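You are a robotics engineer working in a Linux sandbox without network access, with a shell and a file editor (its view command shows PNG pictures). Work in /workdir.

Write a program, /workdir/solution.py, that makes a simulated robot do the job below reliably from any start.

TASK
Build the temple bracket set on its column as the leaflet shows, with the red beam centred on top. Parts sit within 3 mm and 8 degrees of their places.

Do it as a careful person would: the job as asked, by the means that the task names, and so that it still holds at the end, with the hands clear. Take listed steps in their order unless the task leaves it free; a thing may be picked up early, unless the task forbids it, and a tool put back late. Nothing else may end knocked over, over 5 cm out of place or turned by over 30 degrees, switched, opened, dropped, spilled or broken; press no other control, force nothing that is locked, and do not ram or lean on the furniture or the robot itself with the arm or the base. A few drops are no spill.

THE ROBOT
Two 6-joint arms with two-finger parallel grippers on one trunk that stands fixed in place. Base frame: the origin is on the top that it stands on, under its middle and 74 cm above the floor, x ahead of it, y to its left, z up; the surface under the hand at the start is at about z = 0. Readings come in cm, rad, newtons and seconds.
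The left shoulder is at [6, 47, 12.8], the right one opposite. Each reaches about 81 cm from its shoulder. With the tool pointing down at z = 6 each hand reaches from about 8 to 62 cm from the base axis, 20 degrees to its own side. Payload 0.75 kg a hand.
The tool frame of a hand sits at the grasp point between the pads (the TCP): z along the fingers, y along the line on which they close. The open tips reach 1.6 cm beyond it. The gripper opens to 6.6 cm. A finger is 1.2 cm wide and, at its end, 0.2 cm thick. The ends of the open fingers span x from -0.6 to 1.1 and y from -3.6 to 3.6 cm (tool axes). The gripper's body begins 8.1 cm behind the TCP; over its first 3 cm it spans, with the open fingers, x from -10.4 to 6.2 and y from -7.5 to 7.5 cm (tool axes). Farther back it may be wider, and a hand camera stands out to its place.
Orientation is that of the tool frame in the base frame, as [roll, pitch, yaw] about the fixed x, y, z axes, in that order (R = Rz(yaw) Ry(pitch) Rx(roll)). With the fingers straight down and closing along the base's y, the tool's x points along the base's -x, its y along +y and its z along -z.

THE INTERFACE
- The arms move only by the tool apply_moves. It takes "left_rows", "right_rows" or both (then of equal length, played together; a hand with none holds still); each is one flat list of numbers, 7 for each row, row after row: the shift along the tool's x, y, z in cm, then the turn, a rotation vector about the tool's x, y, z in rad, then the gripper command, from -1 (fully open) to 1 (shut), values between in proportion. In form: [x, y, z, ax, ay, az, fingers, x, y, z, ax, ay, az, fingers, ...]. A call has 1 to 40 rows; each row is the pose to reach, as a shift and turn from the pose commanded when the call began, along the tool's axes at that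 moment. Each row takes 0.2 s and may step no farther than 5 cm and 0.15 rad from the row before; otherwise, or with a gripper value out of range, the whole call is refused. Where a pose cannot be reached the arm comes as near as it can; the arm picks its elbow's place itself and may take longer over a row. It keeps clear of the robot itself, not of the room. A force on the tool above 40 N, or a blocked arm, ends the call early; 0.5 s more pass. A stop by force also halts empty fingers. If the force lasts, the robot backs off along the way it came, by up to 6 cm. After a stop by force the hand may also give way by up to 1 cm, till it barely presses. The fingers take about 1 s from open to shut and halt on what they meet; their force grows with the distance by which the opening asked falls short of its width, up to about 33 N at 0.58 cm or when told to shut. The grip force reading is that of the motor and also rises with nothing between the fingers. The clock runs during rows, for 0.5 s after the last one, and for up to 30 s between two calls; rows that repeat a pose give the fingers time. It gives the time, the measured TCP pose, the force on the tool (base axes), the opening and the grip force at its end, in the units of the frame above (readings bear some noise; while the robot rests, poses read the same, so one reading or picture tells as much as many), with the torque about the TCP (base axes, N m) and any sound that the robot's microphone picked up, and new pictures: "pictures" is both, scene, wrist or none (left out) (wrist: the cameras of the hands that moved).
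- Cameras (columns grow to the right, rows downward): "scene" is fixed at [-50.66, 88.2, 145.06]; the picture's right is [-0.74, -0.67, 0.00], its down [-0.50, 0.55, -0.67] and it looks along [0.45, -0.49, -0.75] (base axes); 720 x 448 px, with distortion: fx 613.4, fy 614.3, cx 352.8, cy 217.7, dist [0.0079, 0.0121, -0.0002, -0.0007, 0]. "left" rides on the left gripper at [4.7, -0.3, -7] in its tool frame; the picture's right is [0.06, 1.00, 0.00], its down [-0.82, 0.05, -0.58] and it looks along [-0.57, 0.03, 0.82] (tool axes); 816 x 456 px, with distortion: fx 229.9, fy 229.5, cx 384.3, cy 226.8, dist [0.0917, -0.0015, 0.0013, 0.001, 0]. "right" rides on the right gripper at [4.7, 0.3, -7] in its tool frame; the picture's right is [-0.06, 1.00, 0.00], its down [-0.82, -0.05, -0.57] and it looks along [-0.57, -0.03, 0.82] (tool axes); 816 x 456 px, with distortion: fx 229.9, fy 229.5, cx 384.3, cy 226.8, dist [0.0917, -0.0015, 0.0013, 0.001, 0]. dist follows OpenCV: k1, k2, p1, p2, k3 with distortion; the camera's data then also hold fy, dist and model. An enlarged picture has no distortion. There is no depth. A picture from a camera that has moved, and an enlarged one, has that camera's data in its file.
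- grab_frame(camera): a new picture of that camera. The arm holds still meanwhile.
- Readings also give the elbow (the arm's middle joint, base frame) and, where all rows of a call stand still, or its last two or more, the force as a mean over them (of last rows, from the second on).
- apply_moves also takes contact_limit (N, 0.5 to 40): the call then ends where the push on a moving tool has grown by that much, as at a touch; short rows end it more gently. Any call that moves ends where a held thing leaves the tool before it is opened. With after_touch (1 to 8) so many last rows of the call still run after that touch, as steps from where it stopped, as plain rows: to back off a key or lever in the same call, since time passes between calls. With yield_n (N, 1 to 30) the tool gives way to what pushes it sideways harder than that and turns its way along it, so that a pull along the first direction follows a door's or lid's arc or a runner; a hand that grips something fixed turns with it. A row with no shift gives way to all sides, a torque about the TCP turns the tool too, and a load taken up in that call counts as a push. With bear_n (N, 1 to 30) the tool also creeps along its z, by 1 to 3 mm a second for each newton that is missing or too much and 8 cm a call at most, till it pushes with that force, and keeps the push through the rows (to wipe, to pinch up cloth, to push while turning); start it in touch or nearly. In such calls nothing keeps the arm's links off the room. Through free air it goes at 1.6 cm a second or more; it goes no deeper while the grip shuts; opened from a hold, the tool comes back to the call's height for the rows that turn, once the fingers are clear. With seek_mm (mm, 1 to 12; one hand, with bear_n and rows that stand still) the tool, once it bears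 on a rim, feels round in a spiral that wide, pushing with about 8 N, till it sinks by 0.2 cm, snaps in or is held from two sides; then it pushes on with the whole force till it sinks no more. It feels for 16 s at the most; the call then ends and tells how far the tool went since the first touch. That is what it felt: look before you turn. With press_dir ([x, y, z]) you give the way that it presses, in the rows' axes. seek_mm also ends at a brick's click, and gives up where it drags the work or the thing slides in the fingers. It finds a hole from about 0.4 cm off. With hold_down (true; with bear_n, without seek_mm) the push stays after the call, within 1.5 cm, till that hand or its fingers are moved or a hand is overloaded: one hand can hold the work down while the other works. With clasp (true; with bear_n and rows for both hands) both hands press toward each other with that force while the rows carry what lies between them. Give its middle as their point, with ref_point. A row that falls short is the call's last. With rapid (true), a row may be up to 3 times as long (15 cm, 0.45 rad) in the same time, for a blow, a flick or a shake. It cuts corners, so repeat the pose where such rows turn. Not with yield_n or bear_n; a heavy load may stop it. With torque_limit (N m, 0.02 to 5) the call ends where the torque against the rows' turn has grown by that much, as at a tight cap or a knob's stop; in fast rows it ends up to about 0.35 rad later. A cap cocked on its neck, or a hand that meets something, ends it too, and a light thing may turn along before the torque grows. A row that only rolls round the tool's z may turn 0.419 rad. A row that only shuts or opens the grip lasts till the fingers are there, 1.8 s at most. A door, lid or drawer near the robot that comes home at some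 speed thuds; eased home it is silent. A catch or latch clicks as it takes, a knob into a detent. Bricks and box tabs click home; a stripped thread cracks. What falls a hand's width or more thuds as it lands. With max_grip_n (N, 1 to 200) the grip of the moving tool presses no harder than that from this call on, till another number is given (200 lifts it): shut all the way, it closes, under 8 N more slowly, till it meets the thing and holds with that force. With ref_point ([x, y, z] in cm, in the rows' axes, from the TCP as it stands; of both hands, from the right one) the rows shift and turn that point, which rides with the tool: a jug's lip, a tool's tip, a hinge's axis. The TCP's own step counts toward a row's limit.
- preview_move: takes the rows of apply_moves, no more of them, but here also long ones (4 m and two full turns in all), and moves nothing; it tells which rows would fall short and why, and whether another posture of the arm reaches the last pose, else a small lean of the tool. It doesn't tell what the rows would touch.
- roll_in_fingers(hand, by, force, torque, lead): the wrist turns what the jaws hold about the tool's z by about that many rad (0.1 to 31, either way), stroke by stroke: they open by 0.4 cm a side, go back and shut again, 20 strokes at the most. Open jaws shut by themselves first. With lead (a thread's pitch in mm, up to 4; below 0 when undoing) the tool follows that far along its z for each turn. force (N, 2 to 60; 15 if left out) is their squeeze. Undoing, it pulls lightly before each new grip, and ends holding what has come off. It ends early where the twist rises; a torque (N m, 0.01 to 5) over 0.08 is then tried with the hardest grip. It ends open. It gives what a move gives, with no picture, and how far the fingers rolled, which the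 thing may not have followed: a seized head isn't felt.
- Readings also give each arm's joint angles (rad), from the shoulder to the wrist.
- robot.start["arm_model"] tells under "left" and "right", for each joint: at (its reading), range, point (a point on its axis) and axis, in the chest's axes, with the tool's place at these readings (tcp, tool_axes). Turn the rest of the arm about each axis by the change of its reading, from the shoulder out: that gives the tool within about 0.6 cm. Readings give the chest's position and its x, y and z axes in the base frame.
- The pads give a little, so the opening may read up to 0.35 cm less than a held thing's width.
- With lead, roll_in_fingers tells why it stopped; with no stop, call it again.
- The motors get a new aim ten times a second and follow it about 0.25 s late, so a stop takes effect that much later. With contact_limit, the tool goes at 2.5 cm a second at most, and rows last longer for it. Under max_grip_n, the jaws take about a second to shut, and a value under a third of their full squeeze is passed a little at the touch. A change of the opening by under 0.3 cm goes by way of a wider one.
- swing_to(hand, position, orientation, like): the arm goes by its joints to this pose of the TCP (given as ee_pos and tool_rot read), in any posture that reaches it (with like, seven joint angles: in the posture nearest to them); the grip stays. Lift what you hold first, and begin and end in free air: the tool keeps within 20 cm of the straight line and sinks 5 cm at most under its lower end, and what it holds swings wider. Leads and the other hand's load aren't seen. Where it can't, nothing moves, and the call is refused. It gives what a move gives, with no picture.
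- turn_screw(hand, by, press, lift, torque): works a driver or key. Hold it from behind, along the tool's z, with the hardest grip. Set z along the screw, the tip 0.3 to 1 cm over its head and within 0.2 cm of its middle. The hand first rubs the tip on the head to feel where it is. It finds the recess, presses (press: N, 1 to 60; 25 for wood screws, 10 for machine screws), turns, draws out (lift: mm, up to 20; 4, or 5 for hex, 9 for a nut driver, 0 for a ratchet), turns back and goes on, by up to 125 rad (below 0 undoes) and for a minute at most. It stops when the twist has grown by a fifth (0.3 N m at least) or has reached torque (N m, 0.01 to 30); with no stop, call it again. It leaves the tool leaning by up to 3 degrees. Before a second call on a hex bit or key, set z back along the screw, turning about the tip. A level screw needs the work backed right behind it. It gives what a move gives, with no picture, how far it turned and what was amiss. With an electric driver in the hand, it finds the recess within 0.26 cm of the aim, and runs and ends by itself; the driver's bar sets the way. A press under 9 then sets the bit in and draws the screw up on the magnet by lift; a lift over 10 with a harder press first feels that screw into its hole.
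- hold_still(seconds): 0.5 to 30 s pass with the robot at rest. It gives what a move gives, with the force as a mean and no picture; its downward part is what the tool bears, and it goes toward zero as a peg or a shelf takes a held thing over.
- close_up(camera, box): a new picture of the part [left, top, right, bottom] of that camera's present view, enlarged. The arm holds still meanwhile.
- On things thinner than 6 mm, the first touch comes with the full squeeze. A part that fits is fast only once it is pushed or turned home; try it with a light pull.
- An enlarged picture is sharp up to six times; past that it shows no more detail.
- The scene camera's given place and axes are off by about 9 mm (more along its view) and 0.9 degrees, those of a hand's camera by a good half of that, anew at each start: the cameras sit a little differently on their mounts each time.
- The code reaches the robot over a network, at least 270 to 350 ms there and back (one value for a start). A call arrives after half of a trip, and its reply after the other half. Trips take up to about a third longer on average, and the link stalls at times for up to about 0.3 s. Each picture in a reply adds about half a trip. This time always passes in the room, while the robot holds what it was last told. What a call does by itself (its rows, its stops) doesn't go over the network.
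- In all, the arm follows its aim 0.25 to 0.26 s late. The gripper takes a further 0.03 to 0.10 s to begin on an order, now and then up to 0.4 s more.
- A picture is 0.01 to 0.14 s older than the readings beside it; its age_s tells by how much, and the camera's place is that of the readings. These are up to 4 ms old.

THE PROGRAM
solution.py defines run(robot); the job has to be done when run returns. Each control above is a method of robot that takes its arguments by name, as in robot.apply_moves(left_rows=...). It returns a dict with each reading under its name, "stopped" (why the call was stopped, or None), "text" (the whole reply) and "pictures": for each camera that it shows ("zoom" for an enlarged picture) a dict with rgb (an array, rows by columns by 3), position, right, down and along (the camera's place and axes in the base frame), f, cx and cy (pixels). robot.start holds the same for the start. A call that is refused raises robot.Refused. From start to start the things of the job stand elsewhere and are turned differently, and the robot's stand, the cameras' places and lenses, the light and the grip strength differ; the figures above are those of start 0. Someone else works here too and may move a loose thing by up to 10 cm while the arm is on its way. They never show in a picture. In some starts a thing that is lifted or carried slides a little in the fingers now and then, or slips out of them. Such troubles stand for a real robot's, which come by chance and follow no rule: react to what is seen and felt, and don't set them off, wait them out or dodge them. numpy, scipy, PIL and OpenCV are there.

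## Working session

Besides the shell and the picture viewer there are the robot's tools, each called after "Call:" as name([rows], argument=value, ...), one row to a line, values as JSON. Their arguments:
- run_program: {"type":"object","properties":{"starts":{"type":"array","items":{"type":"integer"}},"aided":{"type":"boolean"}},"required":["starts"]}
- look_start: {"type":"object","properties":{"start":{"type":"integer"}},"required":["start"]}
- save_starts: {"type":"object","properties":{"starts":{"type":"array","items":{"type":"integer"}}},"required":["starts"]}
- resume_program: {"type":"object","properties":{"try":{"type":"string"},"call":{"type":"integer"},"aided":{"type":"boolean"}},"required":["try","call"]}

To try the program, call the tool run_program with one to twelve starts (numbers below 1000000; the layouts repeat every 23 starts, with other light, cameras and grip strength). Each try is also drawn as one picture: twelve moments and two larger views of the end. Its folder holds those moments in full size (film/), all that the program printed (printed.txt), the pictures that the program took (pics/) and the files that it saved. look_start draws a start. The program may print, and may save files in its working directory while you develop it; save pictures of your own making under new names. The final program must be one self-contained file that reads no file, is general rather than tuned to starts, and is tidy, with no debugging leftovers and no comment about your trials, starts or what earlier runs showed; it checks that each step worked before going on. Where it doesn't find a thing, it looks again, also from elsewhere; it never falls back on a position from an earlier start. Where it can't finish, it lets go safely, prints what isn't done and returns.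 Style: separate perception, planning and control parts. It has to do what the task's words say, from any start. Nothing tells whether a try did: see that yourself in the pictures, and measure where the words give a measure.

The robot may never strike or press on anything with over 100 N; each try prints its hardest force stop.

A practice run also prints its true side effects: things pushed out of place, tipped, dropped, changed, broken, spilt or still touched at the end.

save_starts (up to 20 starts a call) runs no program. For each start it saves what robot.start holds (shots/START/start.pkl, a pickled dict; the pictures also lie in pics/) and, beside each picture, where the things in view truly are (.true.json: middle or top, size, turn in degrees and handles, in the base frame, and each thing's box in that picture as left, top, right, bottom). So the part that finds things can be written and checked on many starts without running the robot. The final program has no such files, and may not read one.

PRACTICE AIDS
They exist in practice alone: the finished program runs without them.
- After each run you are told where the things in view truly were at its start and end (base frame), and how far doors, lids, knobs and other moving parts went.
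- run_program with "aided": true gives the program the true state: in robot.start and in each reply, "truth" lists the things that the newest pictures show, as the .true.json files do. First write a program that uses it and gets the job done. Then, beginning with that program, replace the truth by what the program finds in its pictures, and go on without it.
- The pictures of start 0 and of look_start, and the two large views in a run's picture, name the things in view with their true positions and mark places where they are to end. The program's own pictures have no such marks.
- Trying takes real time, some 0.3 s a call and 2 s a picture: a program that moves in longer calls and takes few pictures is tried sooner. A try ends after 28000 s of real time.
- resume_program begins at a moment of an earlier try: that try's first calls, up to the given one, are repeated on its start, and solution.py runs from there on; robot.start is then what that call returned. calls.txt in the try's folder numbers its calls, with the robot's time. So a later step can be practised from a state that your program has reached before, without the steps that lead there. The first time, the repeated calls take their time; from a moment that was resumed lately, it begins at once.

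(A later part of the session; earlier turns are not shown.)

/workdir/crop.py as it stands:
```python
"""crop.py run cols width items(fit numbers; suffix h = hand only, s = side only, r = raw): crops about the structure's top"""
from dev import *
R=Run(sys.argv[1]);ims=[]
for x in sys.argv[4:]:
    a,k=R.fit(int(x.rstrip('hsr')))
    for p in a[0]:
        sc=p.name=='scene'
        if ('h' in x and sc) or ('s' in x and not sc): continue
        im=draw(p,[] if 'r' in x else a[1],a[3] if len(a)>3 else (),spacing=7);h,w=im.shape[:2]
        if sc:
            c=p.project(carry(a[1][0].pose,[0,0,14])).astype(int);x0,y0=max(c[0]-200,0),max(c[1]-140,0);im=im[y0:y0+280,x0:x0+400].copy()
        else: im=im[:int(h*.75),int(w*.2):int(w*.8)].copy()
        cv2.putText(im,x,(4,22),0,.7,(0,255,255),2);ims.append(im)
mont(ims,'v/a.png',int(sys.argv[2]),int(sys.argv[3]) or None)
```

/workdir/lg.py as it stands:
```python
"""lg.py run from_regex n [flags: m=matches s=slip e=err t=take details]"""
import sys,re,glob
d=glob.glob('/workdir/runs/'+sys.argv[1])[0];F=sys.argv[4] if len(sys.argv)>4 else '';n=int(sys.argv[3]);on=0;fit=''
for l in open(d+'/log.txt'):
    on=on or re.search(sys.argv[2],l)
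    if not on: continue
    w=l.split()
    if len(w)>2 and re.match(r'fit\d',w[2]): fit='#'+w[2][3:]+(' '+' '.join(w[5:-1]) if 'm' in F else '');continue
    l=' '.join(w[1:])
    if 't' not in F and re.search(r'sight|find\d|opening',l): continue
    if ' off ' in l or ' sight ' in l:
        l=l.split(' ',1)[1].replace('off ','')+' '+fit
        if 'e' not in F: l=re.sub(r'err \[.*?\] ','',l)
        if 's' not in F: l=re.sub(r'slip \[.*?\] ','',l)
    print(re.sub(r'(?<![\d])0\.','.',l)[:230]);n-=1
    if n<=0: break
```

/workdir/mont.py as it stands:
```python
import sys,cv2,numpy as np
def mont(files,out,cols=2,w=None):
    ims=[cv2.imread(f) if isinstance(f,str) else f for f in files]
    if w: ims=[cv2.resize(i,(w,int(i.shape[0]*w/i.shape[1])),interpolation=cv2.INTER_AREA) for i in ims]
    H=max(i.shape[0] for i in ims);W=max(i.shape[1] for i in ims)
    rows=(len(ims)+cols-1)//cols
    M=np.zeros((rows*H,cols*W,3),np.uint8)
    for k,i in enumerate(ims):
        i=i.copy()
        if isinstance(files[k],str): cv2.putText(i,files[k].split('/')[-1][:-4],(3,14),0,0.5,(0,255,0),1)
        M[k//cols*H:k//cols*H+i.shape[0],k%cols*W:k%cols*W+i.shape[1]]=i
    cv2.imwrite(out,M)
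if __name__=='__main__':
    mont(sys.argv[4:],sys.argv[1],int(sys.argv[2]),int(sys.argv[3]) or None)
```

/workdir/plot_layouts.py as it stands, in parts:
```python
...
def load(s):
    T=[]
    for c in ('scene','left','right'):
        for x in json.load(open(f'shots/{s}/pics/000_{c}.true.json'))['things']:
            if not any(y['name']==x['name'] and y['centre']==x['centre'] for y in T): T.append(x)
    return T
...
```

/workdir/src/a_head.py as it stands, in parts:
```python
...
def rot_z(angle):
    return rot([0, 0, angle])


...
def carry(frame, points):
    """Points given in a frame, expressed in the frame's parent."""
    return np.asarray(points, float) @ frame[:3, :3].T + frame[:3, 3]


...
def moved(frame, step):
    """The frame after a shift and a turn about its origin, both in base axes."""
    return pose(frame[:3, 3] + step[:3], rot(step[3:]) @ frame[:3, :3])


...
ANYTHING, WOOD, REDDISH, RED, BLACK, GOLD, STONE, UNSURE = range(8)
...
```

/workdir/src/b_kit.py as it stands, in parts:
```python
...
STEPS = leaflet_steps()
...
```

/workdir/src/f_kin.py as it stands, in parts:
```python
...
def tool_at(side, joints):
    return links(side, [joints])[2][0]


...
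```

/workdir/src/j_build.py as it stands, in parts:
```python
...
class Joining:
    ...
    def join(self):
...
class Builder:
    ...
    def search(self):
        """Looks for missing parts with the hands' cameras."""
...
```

```bash
cd /workdir; cat > pre.sh <<'E'
#!/bin/bash
# pre.sh run pattern nbefore nafter flags : log lines round the first match
python3 lg.py $1 . 100000 $5 | grep -m1 -B$3 -A$4 -E "$2"
E
chmod +x pre.sh; ./pre.sh 017_start0 "do not show" 9 14 s; echo; ./pre.sh 017_start19 "do not show" 22 1 s
```

```text
c220 TAKE right sb [ 43. -25.3 . ] cost 9.0 lean -10 roll 0 at [. . 1.6] spot None
c232 INSERT 6 right
[.04 .10 4.24|.4 1.0 .2] slip [-.02 -.00 -.03|-.1 .2 .0] #168
[-.09 -.01 1.51|.3 .3 -.1] slip [-.02 -.00 -.02|-.1 .4 .0] #170
c236 LINEUP .60 (0, 0)
[.15 .09 .95|1.3 -.1 .4] slip [-.02 .01 -.03|-.4 .4 .1] #174
[-.12 .04 .92|1.2 .5 .2] slip [-.02 .00 -.03|-.2 .4 .1] #176
[.04 -.00 .94|1.1 .2 .2] slip [-.01 .00 -.03|-.2 .5 .0] #178
[.17 .01 .32|2.0 -.0 .2] slip [-.01 .00 -.03|-.2 .5 .0] #181
c245 SETBACK the small block and its seat do not show clearly
c248 INSERT 6 right
[-.03 .06 3.72|.4 .0 .5] slip [-.02 -.01 -.02|-.1 .2 .1] #184
[.03 .01 1.65|-.2 .1 .2] slip [-.02 -.00 -.01|-.1 .4 .1] #188
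c252 LINEUP .60 (0, 0)
[-.01 .01 1.15|.5 -.1 .0] slip [-.02 -.00 -.02|-.1 .4 .0] #190
[-.04 .03 .40|1.3 -.4 -.1] slip [-.02 .00 -.02|-.1 .3 .0] #192
[-.04 .00 .12|1.2 -.5 -.3] slip [-.01 -.00 -.02|-.1 .6 -.0] #194
[-.04 -.00 .01|-.5 .5 -.6] #197
c263 INSPECT 6 True [-.16 -.03 -.02|-.0 -.0 -.7]
c263 TAKE right sb [ 44.3 -40.8 -. ] cost 10.0 lean -10 roll 0 at [. . 1.6] spot None
c273 INSERT 7 right
[-.08 -.02 3.84|.1 .8 .6] slip [.03 -.02 .01|.3 .2 -.5] #202
[-.09 -.01 1.70|-.0 .3 -.3] slip [.03 -.02 .03|.4 .5 -.4] #204
c277 LINEUP .60 (0, 0)

c371 SETDOWN left
c378 TAKE right lba [23.2 -2.5 . ] cost .0 lean 0 roll 0 at [2.5 . 1.7] spot None
c389 INSERT 9 right
[.33 -.07 5.99|-.2 6.7 .2] slip [-.09 .00 .03|-.0 .3 .2] #245
[.37 -.02 3.75|-.7 6.1 -.2] slip [-.09 .00 .03|.0 .3 .2] #248
c395 LINEUP 2.60 (0, 0)
[.39 .13 2.95|.4 5.6 -.2] slip [-.08 -.00 .03|.1 .2 .2] #251
[.31 .03 2.33|.2 5.9 -.1] slip [-.09 .00 .03|-.1 .3 .2] #254
[.27 .03 2.17|.3 6.0 -.1] slip [-.08 .00 .05|-.0 .3 .2] #257
c404 LINEUP 1.23 (0, 0)
[.15 -.04 1.72|.2 6.6 .1] slip [-.08 .00 .03|.0 .4 .2] #260
[-.07 -.03 1.16|-.9 5.6 .2] slip [-.05 -.00 -.04|.0 1.0 .1] #267
[.05 -.01 1.05|-.2 6.8 .3] slip [-.04 .01 -.15|-.3 3.1 .0] #276
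c413 LINEUP 1.23 (0, 0)
[-.19 -.04 1.60|-1.1 7.1 -.2] slip [.00 -.00 -.16|-.0 3.9 .1] #279
[-.03 -.02 1.58|-.8 6.7 .0] slip [-.00 -.01 -.14|-.0 4.0 .1] #282
[.21 -.04 1.53|-.4 6.2 -.0] slip [-.00 .00 -.14|-.3 3.9 .1] #285
[.10 .04 1.53|-.3 6.5 .2] slip [.00 -.00 -.13|-.1 4.0 .1] #288
[-.12 .05 1.16|-.2 5.8 .2] slip [.04 .01 -.03|-.1 .6 .0] #297
[-.02 .05 1.03|-.3 7.9 -.0] slip [.08 .02 -.21|-.0 4.6 .2] #306
[.02 .01 .92|-1.5 6.5 .4] slip [.05 .09 -.11|-1.4 .3 .2] #315
[.05 -.03 .58|-.3 .8 .1] slip [.05 .09 -.11|-1.4 .3 .2] #318
c437 SETBACK the long black arm and its seat do not show clearly
c440 INSERT 9 rightException ignored on flushing sys.stdout:
BrokenPipeError: [Errno 32] Broken pipe
Exception ignored on flushing sys.stdout:
BrokenPipeError: [Errno 32] Broken pipe
```

```bash
cd /workdir && export OMP_NUM_THREADS=1 OPENBLAS_NUM_THREADS=1 && sed -i 's/\$5 |/$5 2>\/dev\/null |/' pre.sh && python3 crop.py 017_start19 4 400 260 267 276 288 297 306 315 318; for s in 0 3 10 13 15; do echo "== $s"; python3 lg.py 017_start$s "INSERT 9" 60 2>/dev/null | sed -n '/LINEUP 1.23/,/INSPECT/p' | tr '\n' ' '; echo; done
```

```text
== 0
c371 LINEUP 1.23 (0, 0) [-.02 .00 1.53|-.8 -6.4 .0] #275 [.13 .03 1.18|.7 -4.9 -.0] #278 [.25 -.00 1.12|.4 -5.4 .1] #281 [.24 .07 1.13|-.3 -4.3 -.1] #286 c383 LINEUP 1.23 (0, 0) [.02 .03 1.22|.4 -4.6 .3] #289 [-.21 -.03 1.55|-1.0 -5.7 -.1] #292 [-.13 .08 1.60|-.9 -5.6 .1] #295 [.19 .07 1.09|.5 -5.0 -.1] #302 [.25 .04 1.03|-.0 -6.2 -.0] #309 [-.02 .05 .98|-.2 -4.8 -.2] #318 c401 LINEUP 1.23 (0, 0) [-.07 .03 1.15|.2 -4.6 .4] #321 [-.05 -.00 1.23|.7 -3.9 .1] #324 [-.03 .03 1.54|-.7 -4.5 .1] #327 [-.16 .04 1.23|.2 -4.9 .1] #330 [-.14 -.03 1.52|.4 -5.1 .0] #333 [-.09 .06 .99|-.4 -7.8 -.9] #342 c419 LINEUP 1.23 (.06, 0) [-.02 .02 1.50|.3 -5.3 .5] #347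 [-.16 -.01 1.58|-.5 -4.7 .1] #350 [.18 .06 .41|.3 -3.7 -.1] #355 [-.08 .05 .06|.7 -.1 .3] #358 [.07 -.07 .14|.1 .1 .1] #361 [.12 -.06 -.00|-.1 -.2 .3] #364 c439 INSPECT 9 True [.10 .02 -.00|.0 .0 .5] 
== 3
c384 LINEUP 1.23 (0, 0) [-.08 .09 1.78|.2 -6.4 .1] #280 [-.10 -.02 1.57|-.0 -6.2 .0] #283 [.18 .04 1.09|.5 -4.8 -.0] #288 [.13 .01 1.04|.5 -6.6 .7] #295 [.27 .00 .78|1.3 -5.4 .3] #304 [.23 .07 .84|1.0 -3.0 .8] #311 c402 LINEUP .89 (0, 0) [-.02 -.13 1.16|-.7 -4.4 .3] #318 [.03 -.07 .64|-1.9 -4.4 -.5] #321 [-.11 -.06 .95|-.1 -4.6 -.2] #324 [-.01 -.01 1.14|-.3 -5.2 -.0] #327 [-.07 .03 .33|.5 -1.6 -.2] #330 [.04 .05 .06|.3 -1.6 -.3] #335 [.07 -.00 -.00|-.3 .4 -.3] #338 c425 INSPECT 9 True [-.06 .05 -.00|.0 .0 -.3] 
== 10
c369 LINEUP 1.23 (0, 0) [.17 -.00 1.69|.7 6.3 .2] #280 [-.03 -.04 1.40|1.2 3.5 -.0] #283 [-.14 -.19 1.09|-1.6 8.6 .5] #288 c378 LINEUP 1.23 (0, 0) [.24 .17 1.80|-.1 8.0 -.7] #293 [.07 -.07 1.28|-.7 6.8 .6] #296 [.16 -.03 1.46|-.6 6.3 -.2] #299 [.02 .07 1.69|-.1 6.3 .3] #302 [.12 -.06 1.50|-.5 6.4 -.1] #305 [-.19 -.04 .71|.0 3.8 -.1] #308 [-.11 -.03 .27|.6 .6 -.1] #311 [-.02 -.03 .06|.5 .2 .0] #314 [-.10 -.06 .18|.6 .0 .1] #317 [-.11 -.04 .18|.2 -.1 -.3] #320 [-.11 -.04 .01|-.2 .3 -.4] #323 c413 INSPECT 9 True [.10 .03 -.00|-.0 -.0 -.4] 
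== 13
c348 LINEUP 1.23 (0, 0) [-.02 .03 1.55|.3 -7.3 -.0] #246 [.18 .01 1.05|-.1 -3.6 .0] #249 [.12 -.02 .66|-.3 -3.6 -.0] #252 [.07 .04 .20|-.3 -.2 -.1] #255 [.09 .03 .21|.1 -.1 -.2] #258 [-.11 -.08 .12|-.3 .4 -.1] #261 [-.05 -.07 .05|.1 .1 -.1] #264 [-.03 -.04 .00|-.5 -.1 -.0] #267 c374 INSPECT 9 True [-.03 .00 -.00|-.0 -.0 -.0] 
== 15
c422 LINEUP 1.23 (0, 0) [-.12 .01 1.63|.3 -5.9 -.4] #349 [.04 -.01 1.20|.4 -4.0 -.2] #352 [.09 .00 1.18|.4 -4.2 -.0] #355 [.16 -.03 1.06|-.3 -7.3 -.2] #360 c434 LINEUP 1.23 (0, 0) [-.25 -.03 1.60|-.1 -6.9 .1] #363 [-.09 -.12 1.67|-.1 -7.4 -.3] #366 [-.12 .03 1.41|.1 -6.9 .1] #369 [.01 -.07 .57|.2 -3.4 -.3] #372 [.06 .01 .03|.5 -.7 .1] #375 [.10 .05 .18|.4 -.7 -.2] #380 [-.03 .04 .19|.8 -.2 -.0] #385 [.03 .06 .01|.4 -.2 .0] #388 c460 INSPECT 9 True [-.03 .01 -.00|.0 -.0 .0] 
```

View /workdir/v/a.png

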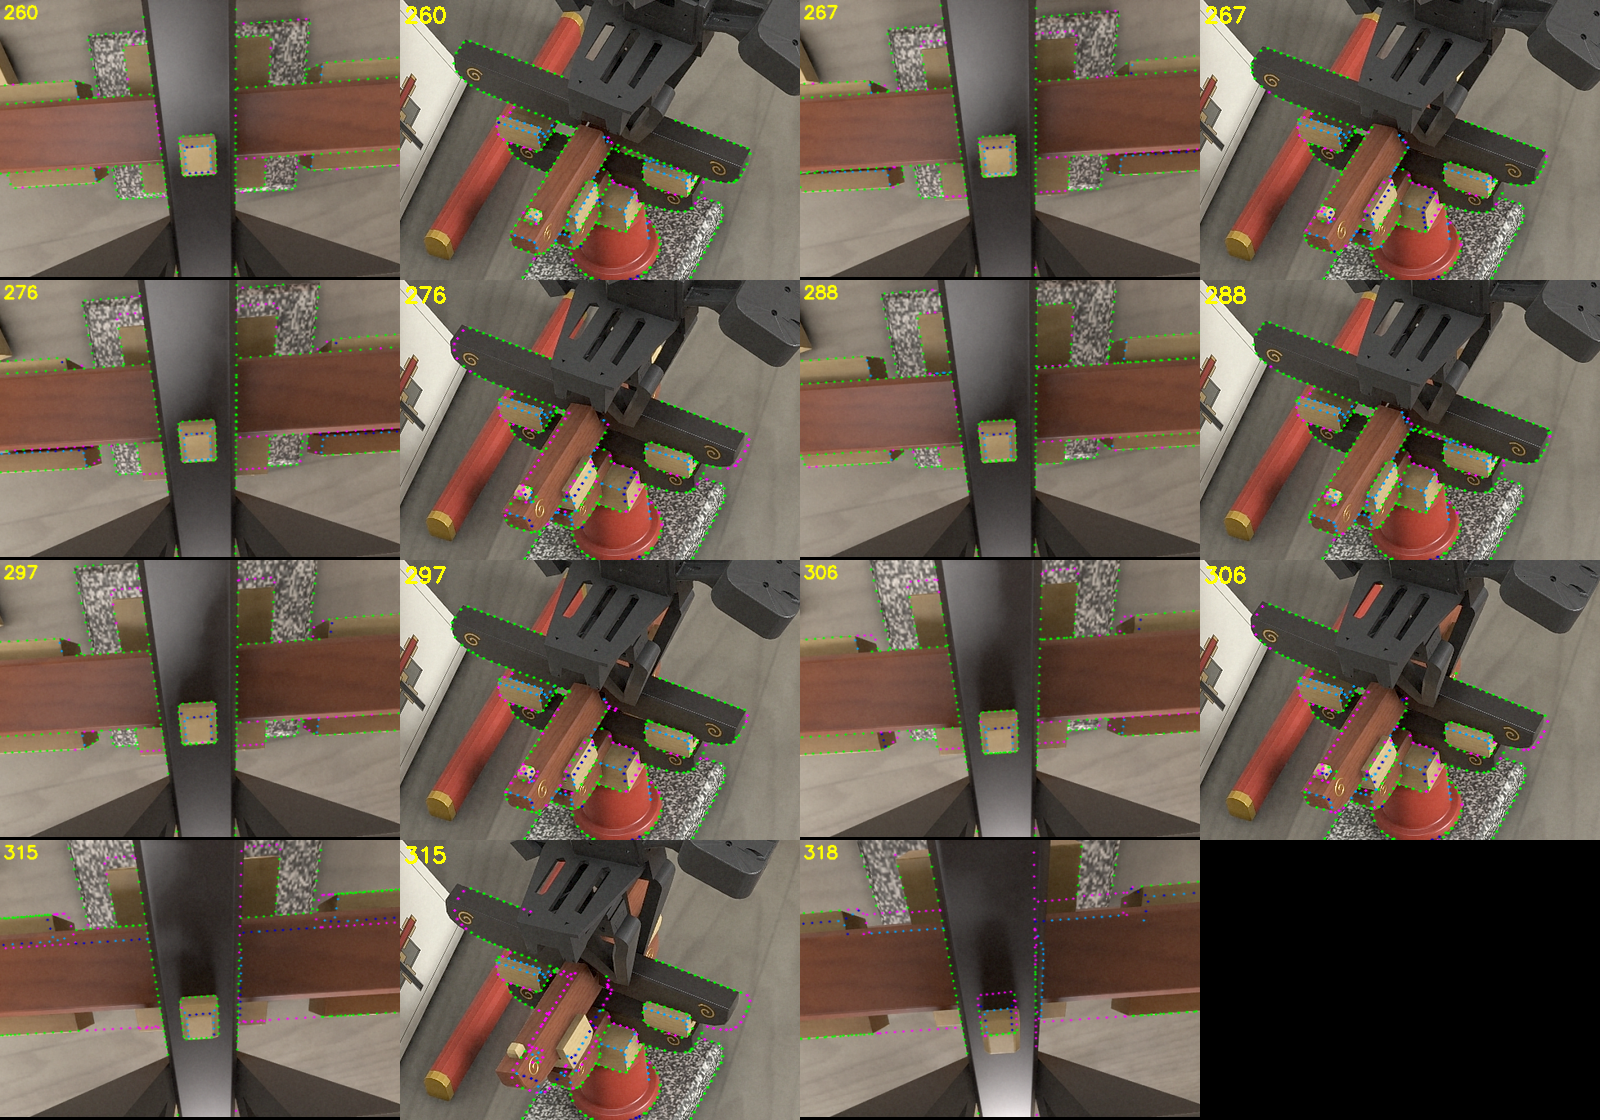

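```bash
cd /workdir && export OMP_NUM_THREADS=1 OPENBLAS_NUM_THREADS=1 && ./pre.sh 017_start0 "does not show on" 12 1 se; cat > t_err.py <<'E'
from dev import *
import re,warnings;warnings.simplefilter('ignore')
rows=[];land=[]
for d in sorted(sum((glob.glob('runs/'+a+'*') for a in sys.argv[1:]),[])):
    D=pickle.load(open(d+'/dev.pkl','rb'));M={m['c']:m for m in D['moves']};S=D['seen'];H={};step=0
    for l in open(d+'/log.txt'):
        w=l.split()
        if 'INSERT' in l: step=int(w[3])
        if ' off ' in l: H[int(w[1][1:])]=(float(re.search(r'off \[\S+ \S+ (\S+)\|',l)[1]),step)
    for a,b in zip(S,S[1:]):
        m=M.get(a['c']+1)
        if m and m['nudge'] and a['held'] and b['held'] and b['c']-a['c']<=3 and a['c'] in H and b['c'] in H:
            e=STEPS[H[a['c']][1]].entry
            if min(H[a['c']][0],H[b['c']][0])>e+.12:
                T=tool_at(b['side'],b['joints']);Rw=rot_z(b['joints'][0]).T;P=[0,0,2.5]
                de=Rw@(carry(moved(T,b['err']),P)-carry(moved(T,a['err']),P))
                dl=Rw@(carry(T,P)-carry(tool_at(b['side'],m['cmd']-m['lead']),P))
                rows.append(np.r_[de*10,1000*Rw@(b['err']-a['err'])[3:],dl*10,STEPS[H[a['c']][1]].kind.material==WOOD,1000*(m['cmd']-m['lead']-m['before']),1000*(m['after']-m['before'])])
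A=np.array(rows);pickle.dump(A,open('/tmp/A.pkl','wb'))
for w in (0,1):
    B=A[A[:,9]==w];print('wood' if w else 'long',len(B),'err change mm (rad,tan,z)',B[:,:3].std(0),'mrad',B[:,3:6].std(0),'landing',B[:,6:9].std(0))
for j in range(6):
    want,got=A[:,10+j],A[:,16+j];o=[]
    for lo,hi in [(-99,-12),(-12,-5),(-5,-.01),(-.01,.01),(.01,5),(5,12),(12,99)]:
        k=(want>lo)&(want<=hi);o.append('%3d %5.1f±%.1f'%(k.sum(),(got-want)[k].mean(),(got-want)[k].std()))
    print(j,' | '.join(o))
X=np.c_[np.clip(A[:,16:22],-4,4)];c=np.linalg.lstsq(X,A[:,:3],rcond=None)[0];print(c.T*4,(A[:,:3]-X@c).std(0))
E
python3 t_err.py 017
```

```text
[-.10 .10 .91|.5 -.2 -.3] err [.31 .62 -.54|-1.0 1.7 -2.5] slip [.00 -.03 -.01|.8 -.2 .3] #420
[-.32 .00 .81|.7 -1.7 .1] err [.56 .60 -.36|-.5 2.9 -2.6] slip [.00 -.02 -.01|.4 -.2 .2] #424
[-.00 -.03 .89|.7 -1.8 -.0] err [.55 .54 -.37|-.8 2.6 -2.3] slip [.01 -.02 -.01|.4 .0 .3] #428
[-.06 .06 .35|1.4 -2.3 .1] err [.55 .59 -.35|-.7 2.5 -2.4] slip [.00 -.02 -.01|.4 -.0 .3] #432
[.34 .06 .43|1.4 -1.4 .0] err [.30 .64 -.27|-.7 1.5 -2.1] slip [.01 -.02 -.01|.5 .1 .2] #436
c521 LINEUP .60 (0, 0)
[-.33 .01 .48|1.1 -1.6 .1] err [.57 .56 -.36|-.7 2.4 -2.5] slip [-.00 -.02 -.01|.4 -.1 .2] #440
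[.08 -.07 .93|.2 -2.3 .0] err [.53 .54 -.41|-.6 2.5 -2.6] slip [-.00 -.02 -.01|.5 -.1 .3] #444
[.04 .04 .99|.4 -2.0 .1] err [.53 .53 -.43|-.7 2.6 -2.5] slip [.01 -.02 -.01|.5 .1 .2] #446
[.00 -.01 .63|.8 -2.2 .1] err [.54 .55 -.42|-.6 2.5 -2.2] slip [.01 -.02 -.01|.4 -.1 .1] #448
[-.01 .04 .19|1.7 -2.1 -.2] err [.55 .51 -.42|-1.1 2.4 -2.6] slip [.00 -.02 -.01|.3 -.0 .2] #452
[.00 -.01 -.02|.4 -.2 3.2] err [.58 .22 -.50|.1 2.4 -4.2] #459
c536 SETBACK the small block does not show on the structure
c562 SETBACK a small block is not to be seen
long 56 err change mm (rad,tan,z) [0.42 0.42 0.88] mrad [2.41 3.39 2.2 ] landing [0.77 0.73 1.25]
wood 104 err change mm (rad,tan,z) [0.38 0.4  0.74] mrad [2.9  2.4  1.81] landing [0.83 0.71 1.19]
0   0   nan±nan |   2   1.0±1.8 |   6   0.9±1.6 | 137   0.2±1.1 |  14   0.4±1.8 |   1   0.9±0.0 |   0   nan±nan
1   0   nan±nan |   1   7.7±0.0 |  28  -1.1±2.7 |  33  -0.0±0.5 |  40   0.2±2.6 |   7  -0.7±3.5 |  51  -2.9±3.3
2   0   nan±nan |   2  -2.7±1.1 |   5  -1.7±3.4 | 130   1.1±3.3 |   5   1.6±4.0 |   8  -3.1±3.6 |  10  -1.0±5.4
3   2  -1.4±4.2 |  24  -1.1±3.1 |  43  -0.2±2.7 |  46  -0.3±2.0 |  23   0.9±3.4 |  17  -0.2±3.1 |   5  -2.6±1.3
4  10  -0.3±4.5 |  27  -2.1±5.1 |  24  -3.2±3.7 |  51  -0.5±3.0 |  33   1.2±3.8 |  14   0.3±5.3 |   1  -5.3±0.0
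5   5   4.2±4.0 |  15  -1.4±3.3 |  22   0.2±2.8 |  66   0.3±1.6 |  30   1.4±3.3 |  18   0.4±3.0 |   4  -1.0±3.1
[[-0.17 -0.   -0.04  0.04 -0.08  0.06]
 [-0.1   0.01 -0.06  0.08 -0.05  0.08]
 [-0.01  0.13  0.01  0.21  0.14  0.17]] [0.39 0.4  0.77]
```

```bash
cd /workdir; ls; wc -l src/*; cp -r src bak/5; cat src/a_head.py src/b_kit.py
```

```text
all_truth.txt
an1.py
an2.py
bak
bundle.py
colstat.py
crop.py
dev.py
devlayer.py
dimfit.py
dimfit2.py
dimfit3.py
ed.py
exp
lg.py
log.txt
mk.sh
mont.py
o1.txt
o2.txt
pics
plot_layouts.py
pre.sh
rooms.pkl
rows.pkl
runs
shots
show.py
solution.py
src
start0
t1.py
t2.py
t3.py
t_band.py
t_err.py
t_find.py
t_find2.py
t_finds.py
t_mock.py
t_nudge.py
t_plan.py
t_room.py
v
walls.py
   188 src/a_head.py
   159 src/b_kit.py
   287 src/c_fit.py
   214 src/d_find.py
    55 src/e_room.py
    49 src/f_kin.py
   373 src/g_plan.py
   212 src/h_arm.py
   215 src/i_watch.py
   416 src/j_build.py
  2168 total
"""Builds the temple bracket set on its column.

Lengths are in cm, angles in rad, poses are 4 x 4 matrices in the base frame.
The file has four parts: geometry, perception, planning and control.
"""
import itertools
from dataclasses import dataclass

import cv2
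import numpy as np
from scipy.linalg import block_diag
from scipy.ndimage import gaussian_filter1d, maximum_filter1d, median_filter, uniform_filter1d
from scipy.spatial import ConvexHull
from scipy.spatial.transform import Rotation

# ======================================================================
# Geometry
# ======================================================================

UP = np.array([0.0, 0.0, 1.0])
RANDOM = np.random.default_rng(0)


def rot(vector):
    return cv2.Rodrigues(np.asarray(vector, float))[0]


def rotvec(matrix):
    return Rotation.from_matrix(matrix).as_rotvec()


def rot_x(angle):
    return rot([angle, 0, 0])


def rot_y(angle):
    return rot([0, angle, 0])


def rot_z(angle):
    return rot([0, 0, angle])


def pose(position=(0, 0, 0), rotation=None):
    result = np.eye(4)
    result[:3, 3] = position
    if rotation is not None:
        result[:3, :3] = rotation
    return result


def upright(x, y, z, yaw):
    return pose((x, y, z), rot_z(yaw))


def inverse(frame):
    return pose(-frame[:3, :3].T @ frame[:3, 3], frame[:3, :3].T)


def carry(frame, points):
    """Points given in a frame, expressed in the frame's parent."""
    return np.asarray(points, float) @ frame[:3, :3].T + frame[:3, 3]


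def shifted(frame, shift):
    return pose(frame[:3, 3] + shift, frame[:3, :3])


def moved(frame, step):
    """The frame after a shift and a turn about its origin, both in base axes."""
    return pose(frame[:3, 3] + step[:3], rot(step[3:]) @ frame[:3, :3])


def difference(frame, origin):
    """The step for which moved(origin, step) is the frame."""
    return np.r_[frame[:3, 3] - origin[:3, 3], rotvec(frame[:3, :3] @ origin[:3, :3].T)]


def offset_from(frame, origin):
    """Shift and turn of a frame from another, in the axes of the other."""
    return difference(inverse(origin) @ frame, np.eye(4))


def yaw_of(frame):
    return np.arctan2(frame[1, 0], frame[0, 0])


def tilt_of(frame):
    return np.arccos(np.clip(frame[2, 2], -1, 1))


def wrap(angle, period=2 * np.pi):
    return (angle + period / 2) % period - period / 2


def length(vector):
    return np.sqrt(np.einsum("...i,...i", vector, vector))


def in_own_axes(frame, play):
    """Likely errors along and about the axes of a frame's parent, taken into the frame's own."""
    return length(np.kron(np.eye(2), frame[:3, :3].T) * play)


def ramp(value, low, high):
    """0 at low, 1 at high, linear between them."""
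    return np.clip((value - low) / (high - low), 0, 1)


ANYTHING, WOOD, REDDISH, RED, BLACK, GOLD, STONE, UNSURE = range(8)


class Solid:
    """A convex piece of one material."""

    def __init__(self, corners, material=UNSURE):
        self.corners = np.array(corners, float)
        self.material = material
        self.centre = (self.corners.min(0) + self.corners.max(0)) / 2
        self.radius = length(self.corners - self.centre).max()
        hull = ConvexHull(self.corners)
        self.planes = np.unique(hull.equations.round(6) + 0.0, axis=0)
        normals = hull.equations[:, :3]
        self.edges = np.array([
            [*self.corners[np.delete(hull.simplices[face], k)], normals[face], normals[other]]
            for (face, k), other in np.ndenumerate(hull.neighbors)
            if other > face and normals[face] @ normals[other] < 0.9995])


class Shape:
    """A rigid union of solids. An edge holds its two ends and its two faces' normals."""

    def __init__(self, solids):
        self.solids = solids
        self.edges = np.concatenate([solid.edges for solid in solids])
        self.corners = np.concatenate([solid.corners for solid in solids])
        self.low, self.high = self.corners.min(0), self.corners.max(0)

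    def distance(self, points, limit):
        """Distance of points from the surface, below zero inside, cut off at the limit."""
        bound = length(np.maximum(np.maximum(self.low - points, points - self.high), 0))
        result = np.minimum(bound, limit)
        near = bound < limit
        if near.any():
            gap = np.min([(points[near] @ solid.planes[:, :3].T + solid.planes[:, 3]).max(1)
                          for solid in self.solids], axis=0)
            result[near] = np.minimum(np.where(gap > 0, np.maximum(gap, bound[near]), gap), limit)
        return result


def resting(shape, rotation):
    """The pose in which a shape, turned so, touches the table with its middle over the origin."""
    corners = shape.corners @ rotation.T
    return pose(-(corners.min(0) + corners.max(0) * (1, 1, 0)) / (2, 2, 1), rotation)


class Body:
    """A frame that may have a shape, and that rides on its parent."""

    def __init__(self, shape=None, local=np.eye(4), parent=None):
        self.shape, self.local, self.parent = shape, local, parent
        self.expected = None  # the local pose that fits are drawn to, if not the last one

    @property
    def pose(self):
        return self.parent.pose @ self.local if self.parent else self.local

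    def rides_on(self, other):
        return self is other or (self.parent is not None and self.parent.rides_on(other))

    def attach(self, parent):
        self.local = inverse(parent.pose) @ self.pose if parent else self.pose
        self.parent, self.expected = parent, None


def cuboid(xs, ys, zs):
    return list(itertools.product(xs, ys, zs))


def square_taper(levels, x=0.0):
    return [point for half, z in levels for point in cuboid((x - half, x + half), (-half, half), [z])]


def round_taper(levels):
    angles = np.arange(36) * np.pi / 18
    return [(r * np.cos(angle), r * np.sin(angle), z) for r, z in levels for angle in angles]


# ======================================================================
# The kit. A part's origin is the middle of its underside, and its x axis
# runs along its length or its channel.
# ======================================================================

COLUMN_TOP = 7.8
LARGE_FLOOR = 2.0
SMALL_FLOOR = 1.3
ARM_HEIGHT = 2.6
INNER_PEG = 5.34
OUTER_PEG = 9.04
FOOT = np.array([7.02, 5.22, 1.75])


def column_shape():
    return Shape([
        Solid(cuboid((-FOOT[0], FOOT[0]), (-FOOT[1], FOOT[1]), (0, FOOT[2])), STONE),
        Solid(round_taper([(2.8, FOOT[2]), (3.2, 2.64), (2.95, 2.82)]), RED),
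        Solid(round_taper([(2.42, 2.7), (2.42, 6.92), (2.12, COLUMN_TOP)]), RED),
        Solid(square_taper([(0.8, COLUMN_TOP), (0.8, 8.65), (0.7, 9.0)]), WOOD)])


def large_block_shape():
    ears = [Solid(cuboid((i * 0.96, i * 2.85), (j * 0.96, j * 2.85), (LARGE_FLOOR, 3.5)), WOOD)
            for i in (-1, 1) for j in (-1, 1)]
    levels = [(2.1, 0), (2.5, 0.63), (2.85, 1.37), (2.85, LARGE_FLOOR)]
    return Shape([Solid(square_taper(levels), WOOD)] + ears)


def small_block_shape():
    ears = [Solid(cuboid((-1.55, 1.55), (j * 0.96, j * 1.55), (SMALL_FLOOR, 2.3)), WOOD)
            for j in (-1, 1)]
    levels = [(1.18, 0), (1.55, 0.76), (1.55, SMALL_FLOOR)]
    return Shape([Solid(square_taper(levels), WOOD)] + ears)


def arm_shape(half_length, material, pegs):
    """Reddish arms are notched from above, black ones from below."""
    def rim(x, z, chamfer):
        narrow = 0.9 - abs(chamfer)
        return cuboid([x], (-narrow, narrow), [z]) + cuboid([x], (-0.9, 0.9), [z + chamfer])

    notch, chamfer = 0.95, 0.15
    underside = [(notch, 0)] + [(half_length - back, z) for back, z in
                                [(3, 0), (1.85, 0.07), (0.9, 0.36), (0.3, 0.8), (0, 1.4)]]
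    solids = [Solid(sum((rim(i * x, z, chamfer) + rim(i * x, ARM_HEIGHT, -chamfer)
                         for x, z in underside), []), material) for i in (-1, 1)]
    outer = (0, chamfer) if material == REDDISH else (ARM_HEIGHT, -chamfer)
    bridge = sum((rim(x, *outer) + rim(x, ARM_HEIGHT / 2, 0) for x in (-notch, notch)), [])
    peg = [(0.4, ARM_HEIGHT), (0.4, ARM_HEIGHT + 0.38), (0.28, ARM_HEIGHT + 0.6)]
    return Shape(solids + [Solid(bridge, material)] + [Solid(square_taper(peg, x), WOOD) for x in pegs])


def beam_shape():
    profile = [(0.77, 0), (0.895, 0.12), (0.895, 1.75), (0.64, 2.22), (0.28, 2.41)]
    return Shape([
        Solid([point for y, z in profile for point in cuboid(span, (-y, y), [z])], material)
        for span, material in [((-11.33, 11.33), RED), ((-12, -11.33), GOLD), ((11.33, 12), GOLD)]])


@dataclass(eq=False)
class Kind:
    name: str
    shape: Shape
    material: int
    period: float = np.pi  # the turn after which it looks the same
    falls: tuple = ((np.pi / 2, 0, 0),)  # the turns after which it lies still when it has fallen over


COLUMN = Kind("column", column_shape(), RED, np.pi, ())
LARGE_BLOCK = Kind("large block", large_block_shape(), WOOD, np.pi / 2, ((np.pi, 0, 0), (np.pi / 2, 0, 0), (1, 0, 0)))
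SMALL_BLOCK = Kind("small block", small_block_shape(), WOOD, np.pi,
                   ((np.pi, 0, 0), (np.pi / 2, 0, 0), (0, np.pi / 2, 0), (1.12, 0, 0), (0, 1.12, 0)))
SHORT_REDDISH = Kind("short reddish arm", arm_shape(6.8, REDDISH, (-INNER_PEG, INNER_PEG)), REDDISH)
SHORT_BLACK = Kind("short black arm", arm_shape(6.8, BLACK, (-INNER_PEG, INNER_PEG)), BLACK)
LONG_REDDISH = Kind("long reddish arm", arm_shape(10.6, REDDISH, (-OUTER_PEG, OUTER_PEG)), REDDISH)
LONG_BLACK = Kind("long black arm", arm_shape(10.0, BLACK, (0,)), BLACK)
BEAM = Kind("red beam", beam_shape(), RED)
KINDS = [COLUMN, BEAM, LONG_REDDISH, LONG_BLACK, LARGE_BLOCK, SHORT_REDDISH, SHORT_BLACK, SMALL_BLOCK]


class Part(Body):
    def __init__(self, kind, local, parent=None):
        super().__init__(kind.shape, local, parent)
        self.kind = kind

    @property
    def middle(self):
        return carry(self.pose, (self.shape.low + self.shape.high) / 2)


def fallen(frame):
    return tilt_of(frame) > 0.8


def alike_poses(kind, frame):
    return [frame @ upright(0, 0, 0, turn) for turn in np.arange(0, 6.2, kind.period)]


def nearest_alike(kind, frame, other):
    return min(alike_poses(kind, frame), key=lambda alike: length(difference(alike, other)[3:]))


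@dataclass(eq=False)
class Step:
    """One part of the leaflet. Steps refer to each other by their numbers; the column is 0."""
    kind: Kind
    place: np.ndarray  # in the column's frame
    base: int  # the step whose part it moves with
    entry: float  # height over its place at which it begins to engage
    across: tuple = ()  # steps whose channels or notches must take it
    along: tuple = ()  # steps between which it must be centred lengthwise


def leaflet_steps():
    short = COLUMN_TOP + LARGE_FLOOR
    lower = short + ARM_HEIGHT
    long = lower + SMALL_FLOOR
    upper = long + ARM_HEIGHT
    cross = np.pi / 2
    return [
        Step(COLUMN, np.eye(4), 0, 0),
        Step(LARGE_BLOCK, upright(0, 0, COLUMN_TOP, 0), 0, 1.2),
        Step(SHORT_REDDISH, upright(0, 0, short, 0), 1, 1.5),
        Step(SHORT_BLACK, upright(0, 0, short, cross), 1, ARM_HEIGHT, across=(1,)),
        Step(SMALL_BLOCK, upright(0, INNER_PEG, lower, cross), 3, 0.6),
        Step(SMALL_BLOCK, upright(0, -INNER_PEG, lower, cross), 3, 0.6),
        Step(SMALL_BLOCK, upright(INNER_PEG, 0, lower, 0), 2, 0.6),
        Step(SMALL_BLOCK, upright(-INNER_PEG, 0, lower, 0), 2, 0.6),
        Step(LONG_REDDISH, upright(0, 0, long, 0), 1, 1.0, across=(6, 7), along=(4, 5)),
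        Step(LONG_BLACK, upright(0, 0, long, cross), 1, ARM_HEIGHT, across=(4, 5), along=(2,)),
        Step(SMALL_BLOCK, upright(0, 0, upper, 0), 9, 0.6),
        Step(SMALL_BLOCK, upright(OUTER_PEG, 0, upper, 0), 8, 0.6),
        Step(SMALL_BLOCK, upright(-OUTER_PEG, 0, upper, 0), 8, 0.6),
        Step(BEAM, upright(0, 0, upper + SMALL_FLOOR, 0), 8, 1.0, across=(10, 11, 12), along=(0, 10))]


STEPS = leaflet_steps()


def finger_shape(side):
    """A finger as the hand's camera sees it, from its pad. Only its end is known exactly."""
    def section(z, back, front, inner, outer):
        return [(back, side * inner, z), (back, side * outer, z),
                (front, side * inner, z), (front, side * outer, z)]

    middle = section(-1, -1.155, 1.22, 0.25, 1.34)
    return Shape([
        Solid(section(1.5, -0.25, 0.75, 0, 0.16) + middle, BLACK),
        Solid(section(-1, -1.25, 1.3, 0.15, 1.45) + section(-6.5, -3.5, 2.7, 0.6, 4.2))])


FINGERS = {side: finger_shape(side) for side in (-1, 1)}

# The hand behind the fingers: rail, wrist, camera bracket and camera.
HAND_BOXES = [((-2, 2), (-7.6, 7.6), (-10.3, -7.3)), ((-3.6, 3), (-3, 3), (-22, -10.3)),
              ((-11.2, -3.6), (-2.2, 2.2), (-14.4, -10.4)), ((2, 6.3), (-1, 1), (-9.4, -7.2))]
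```

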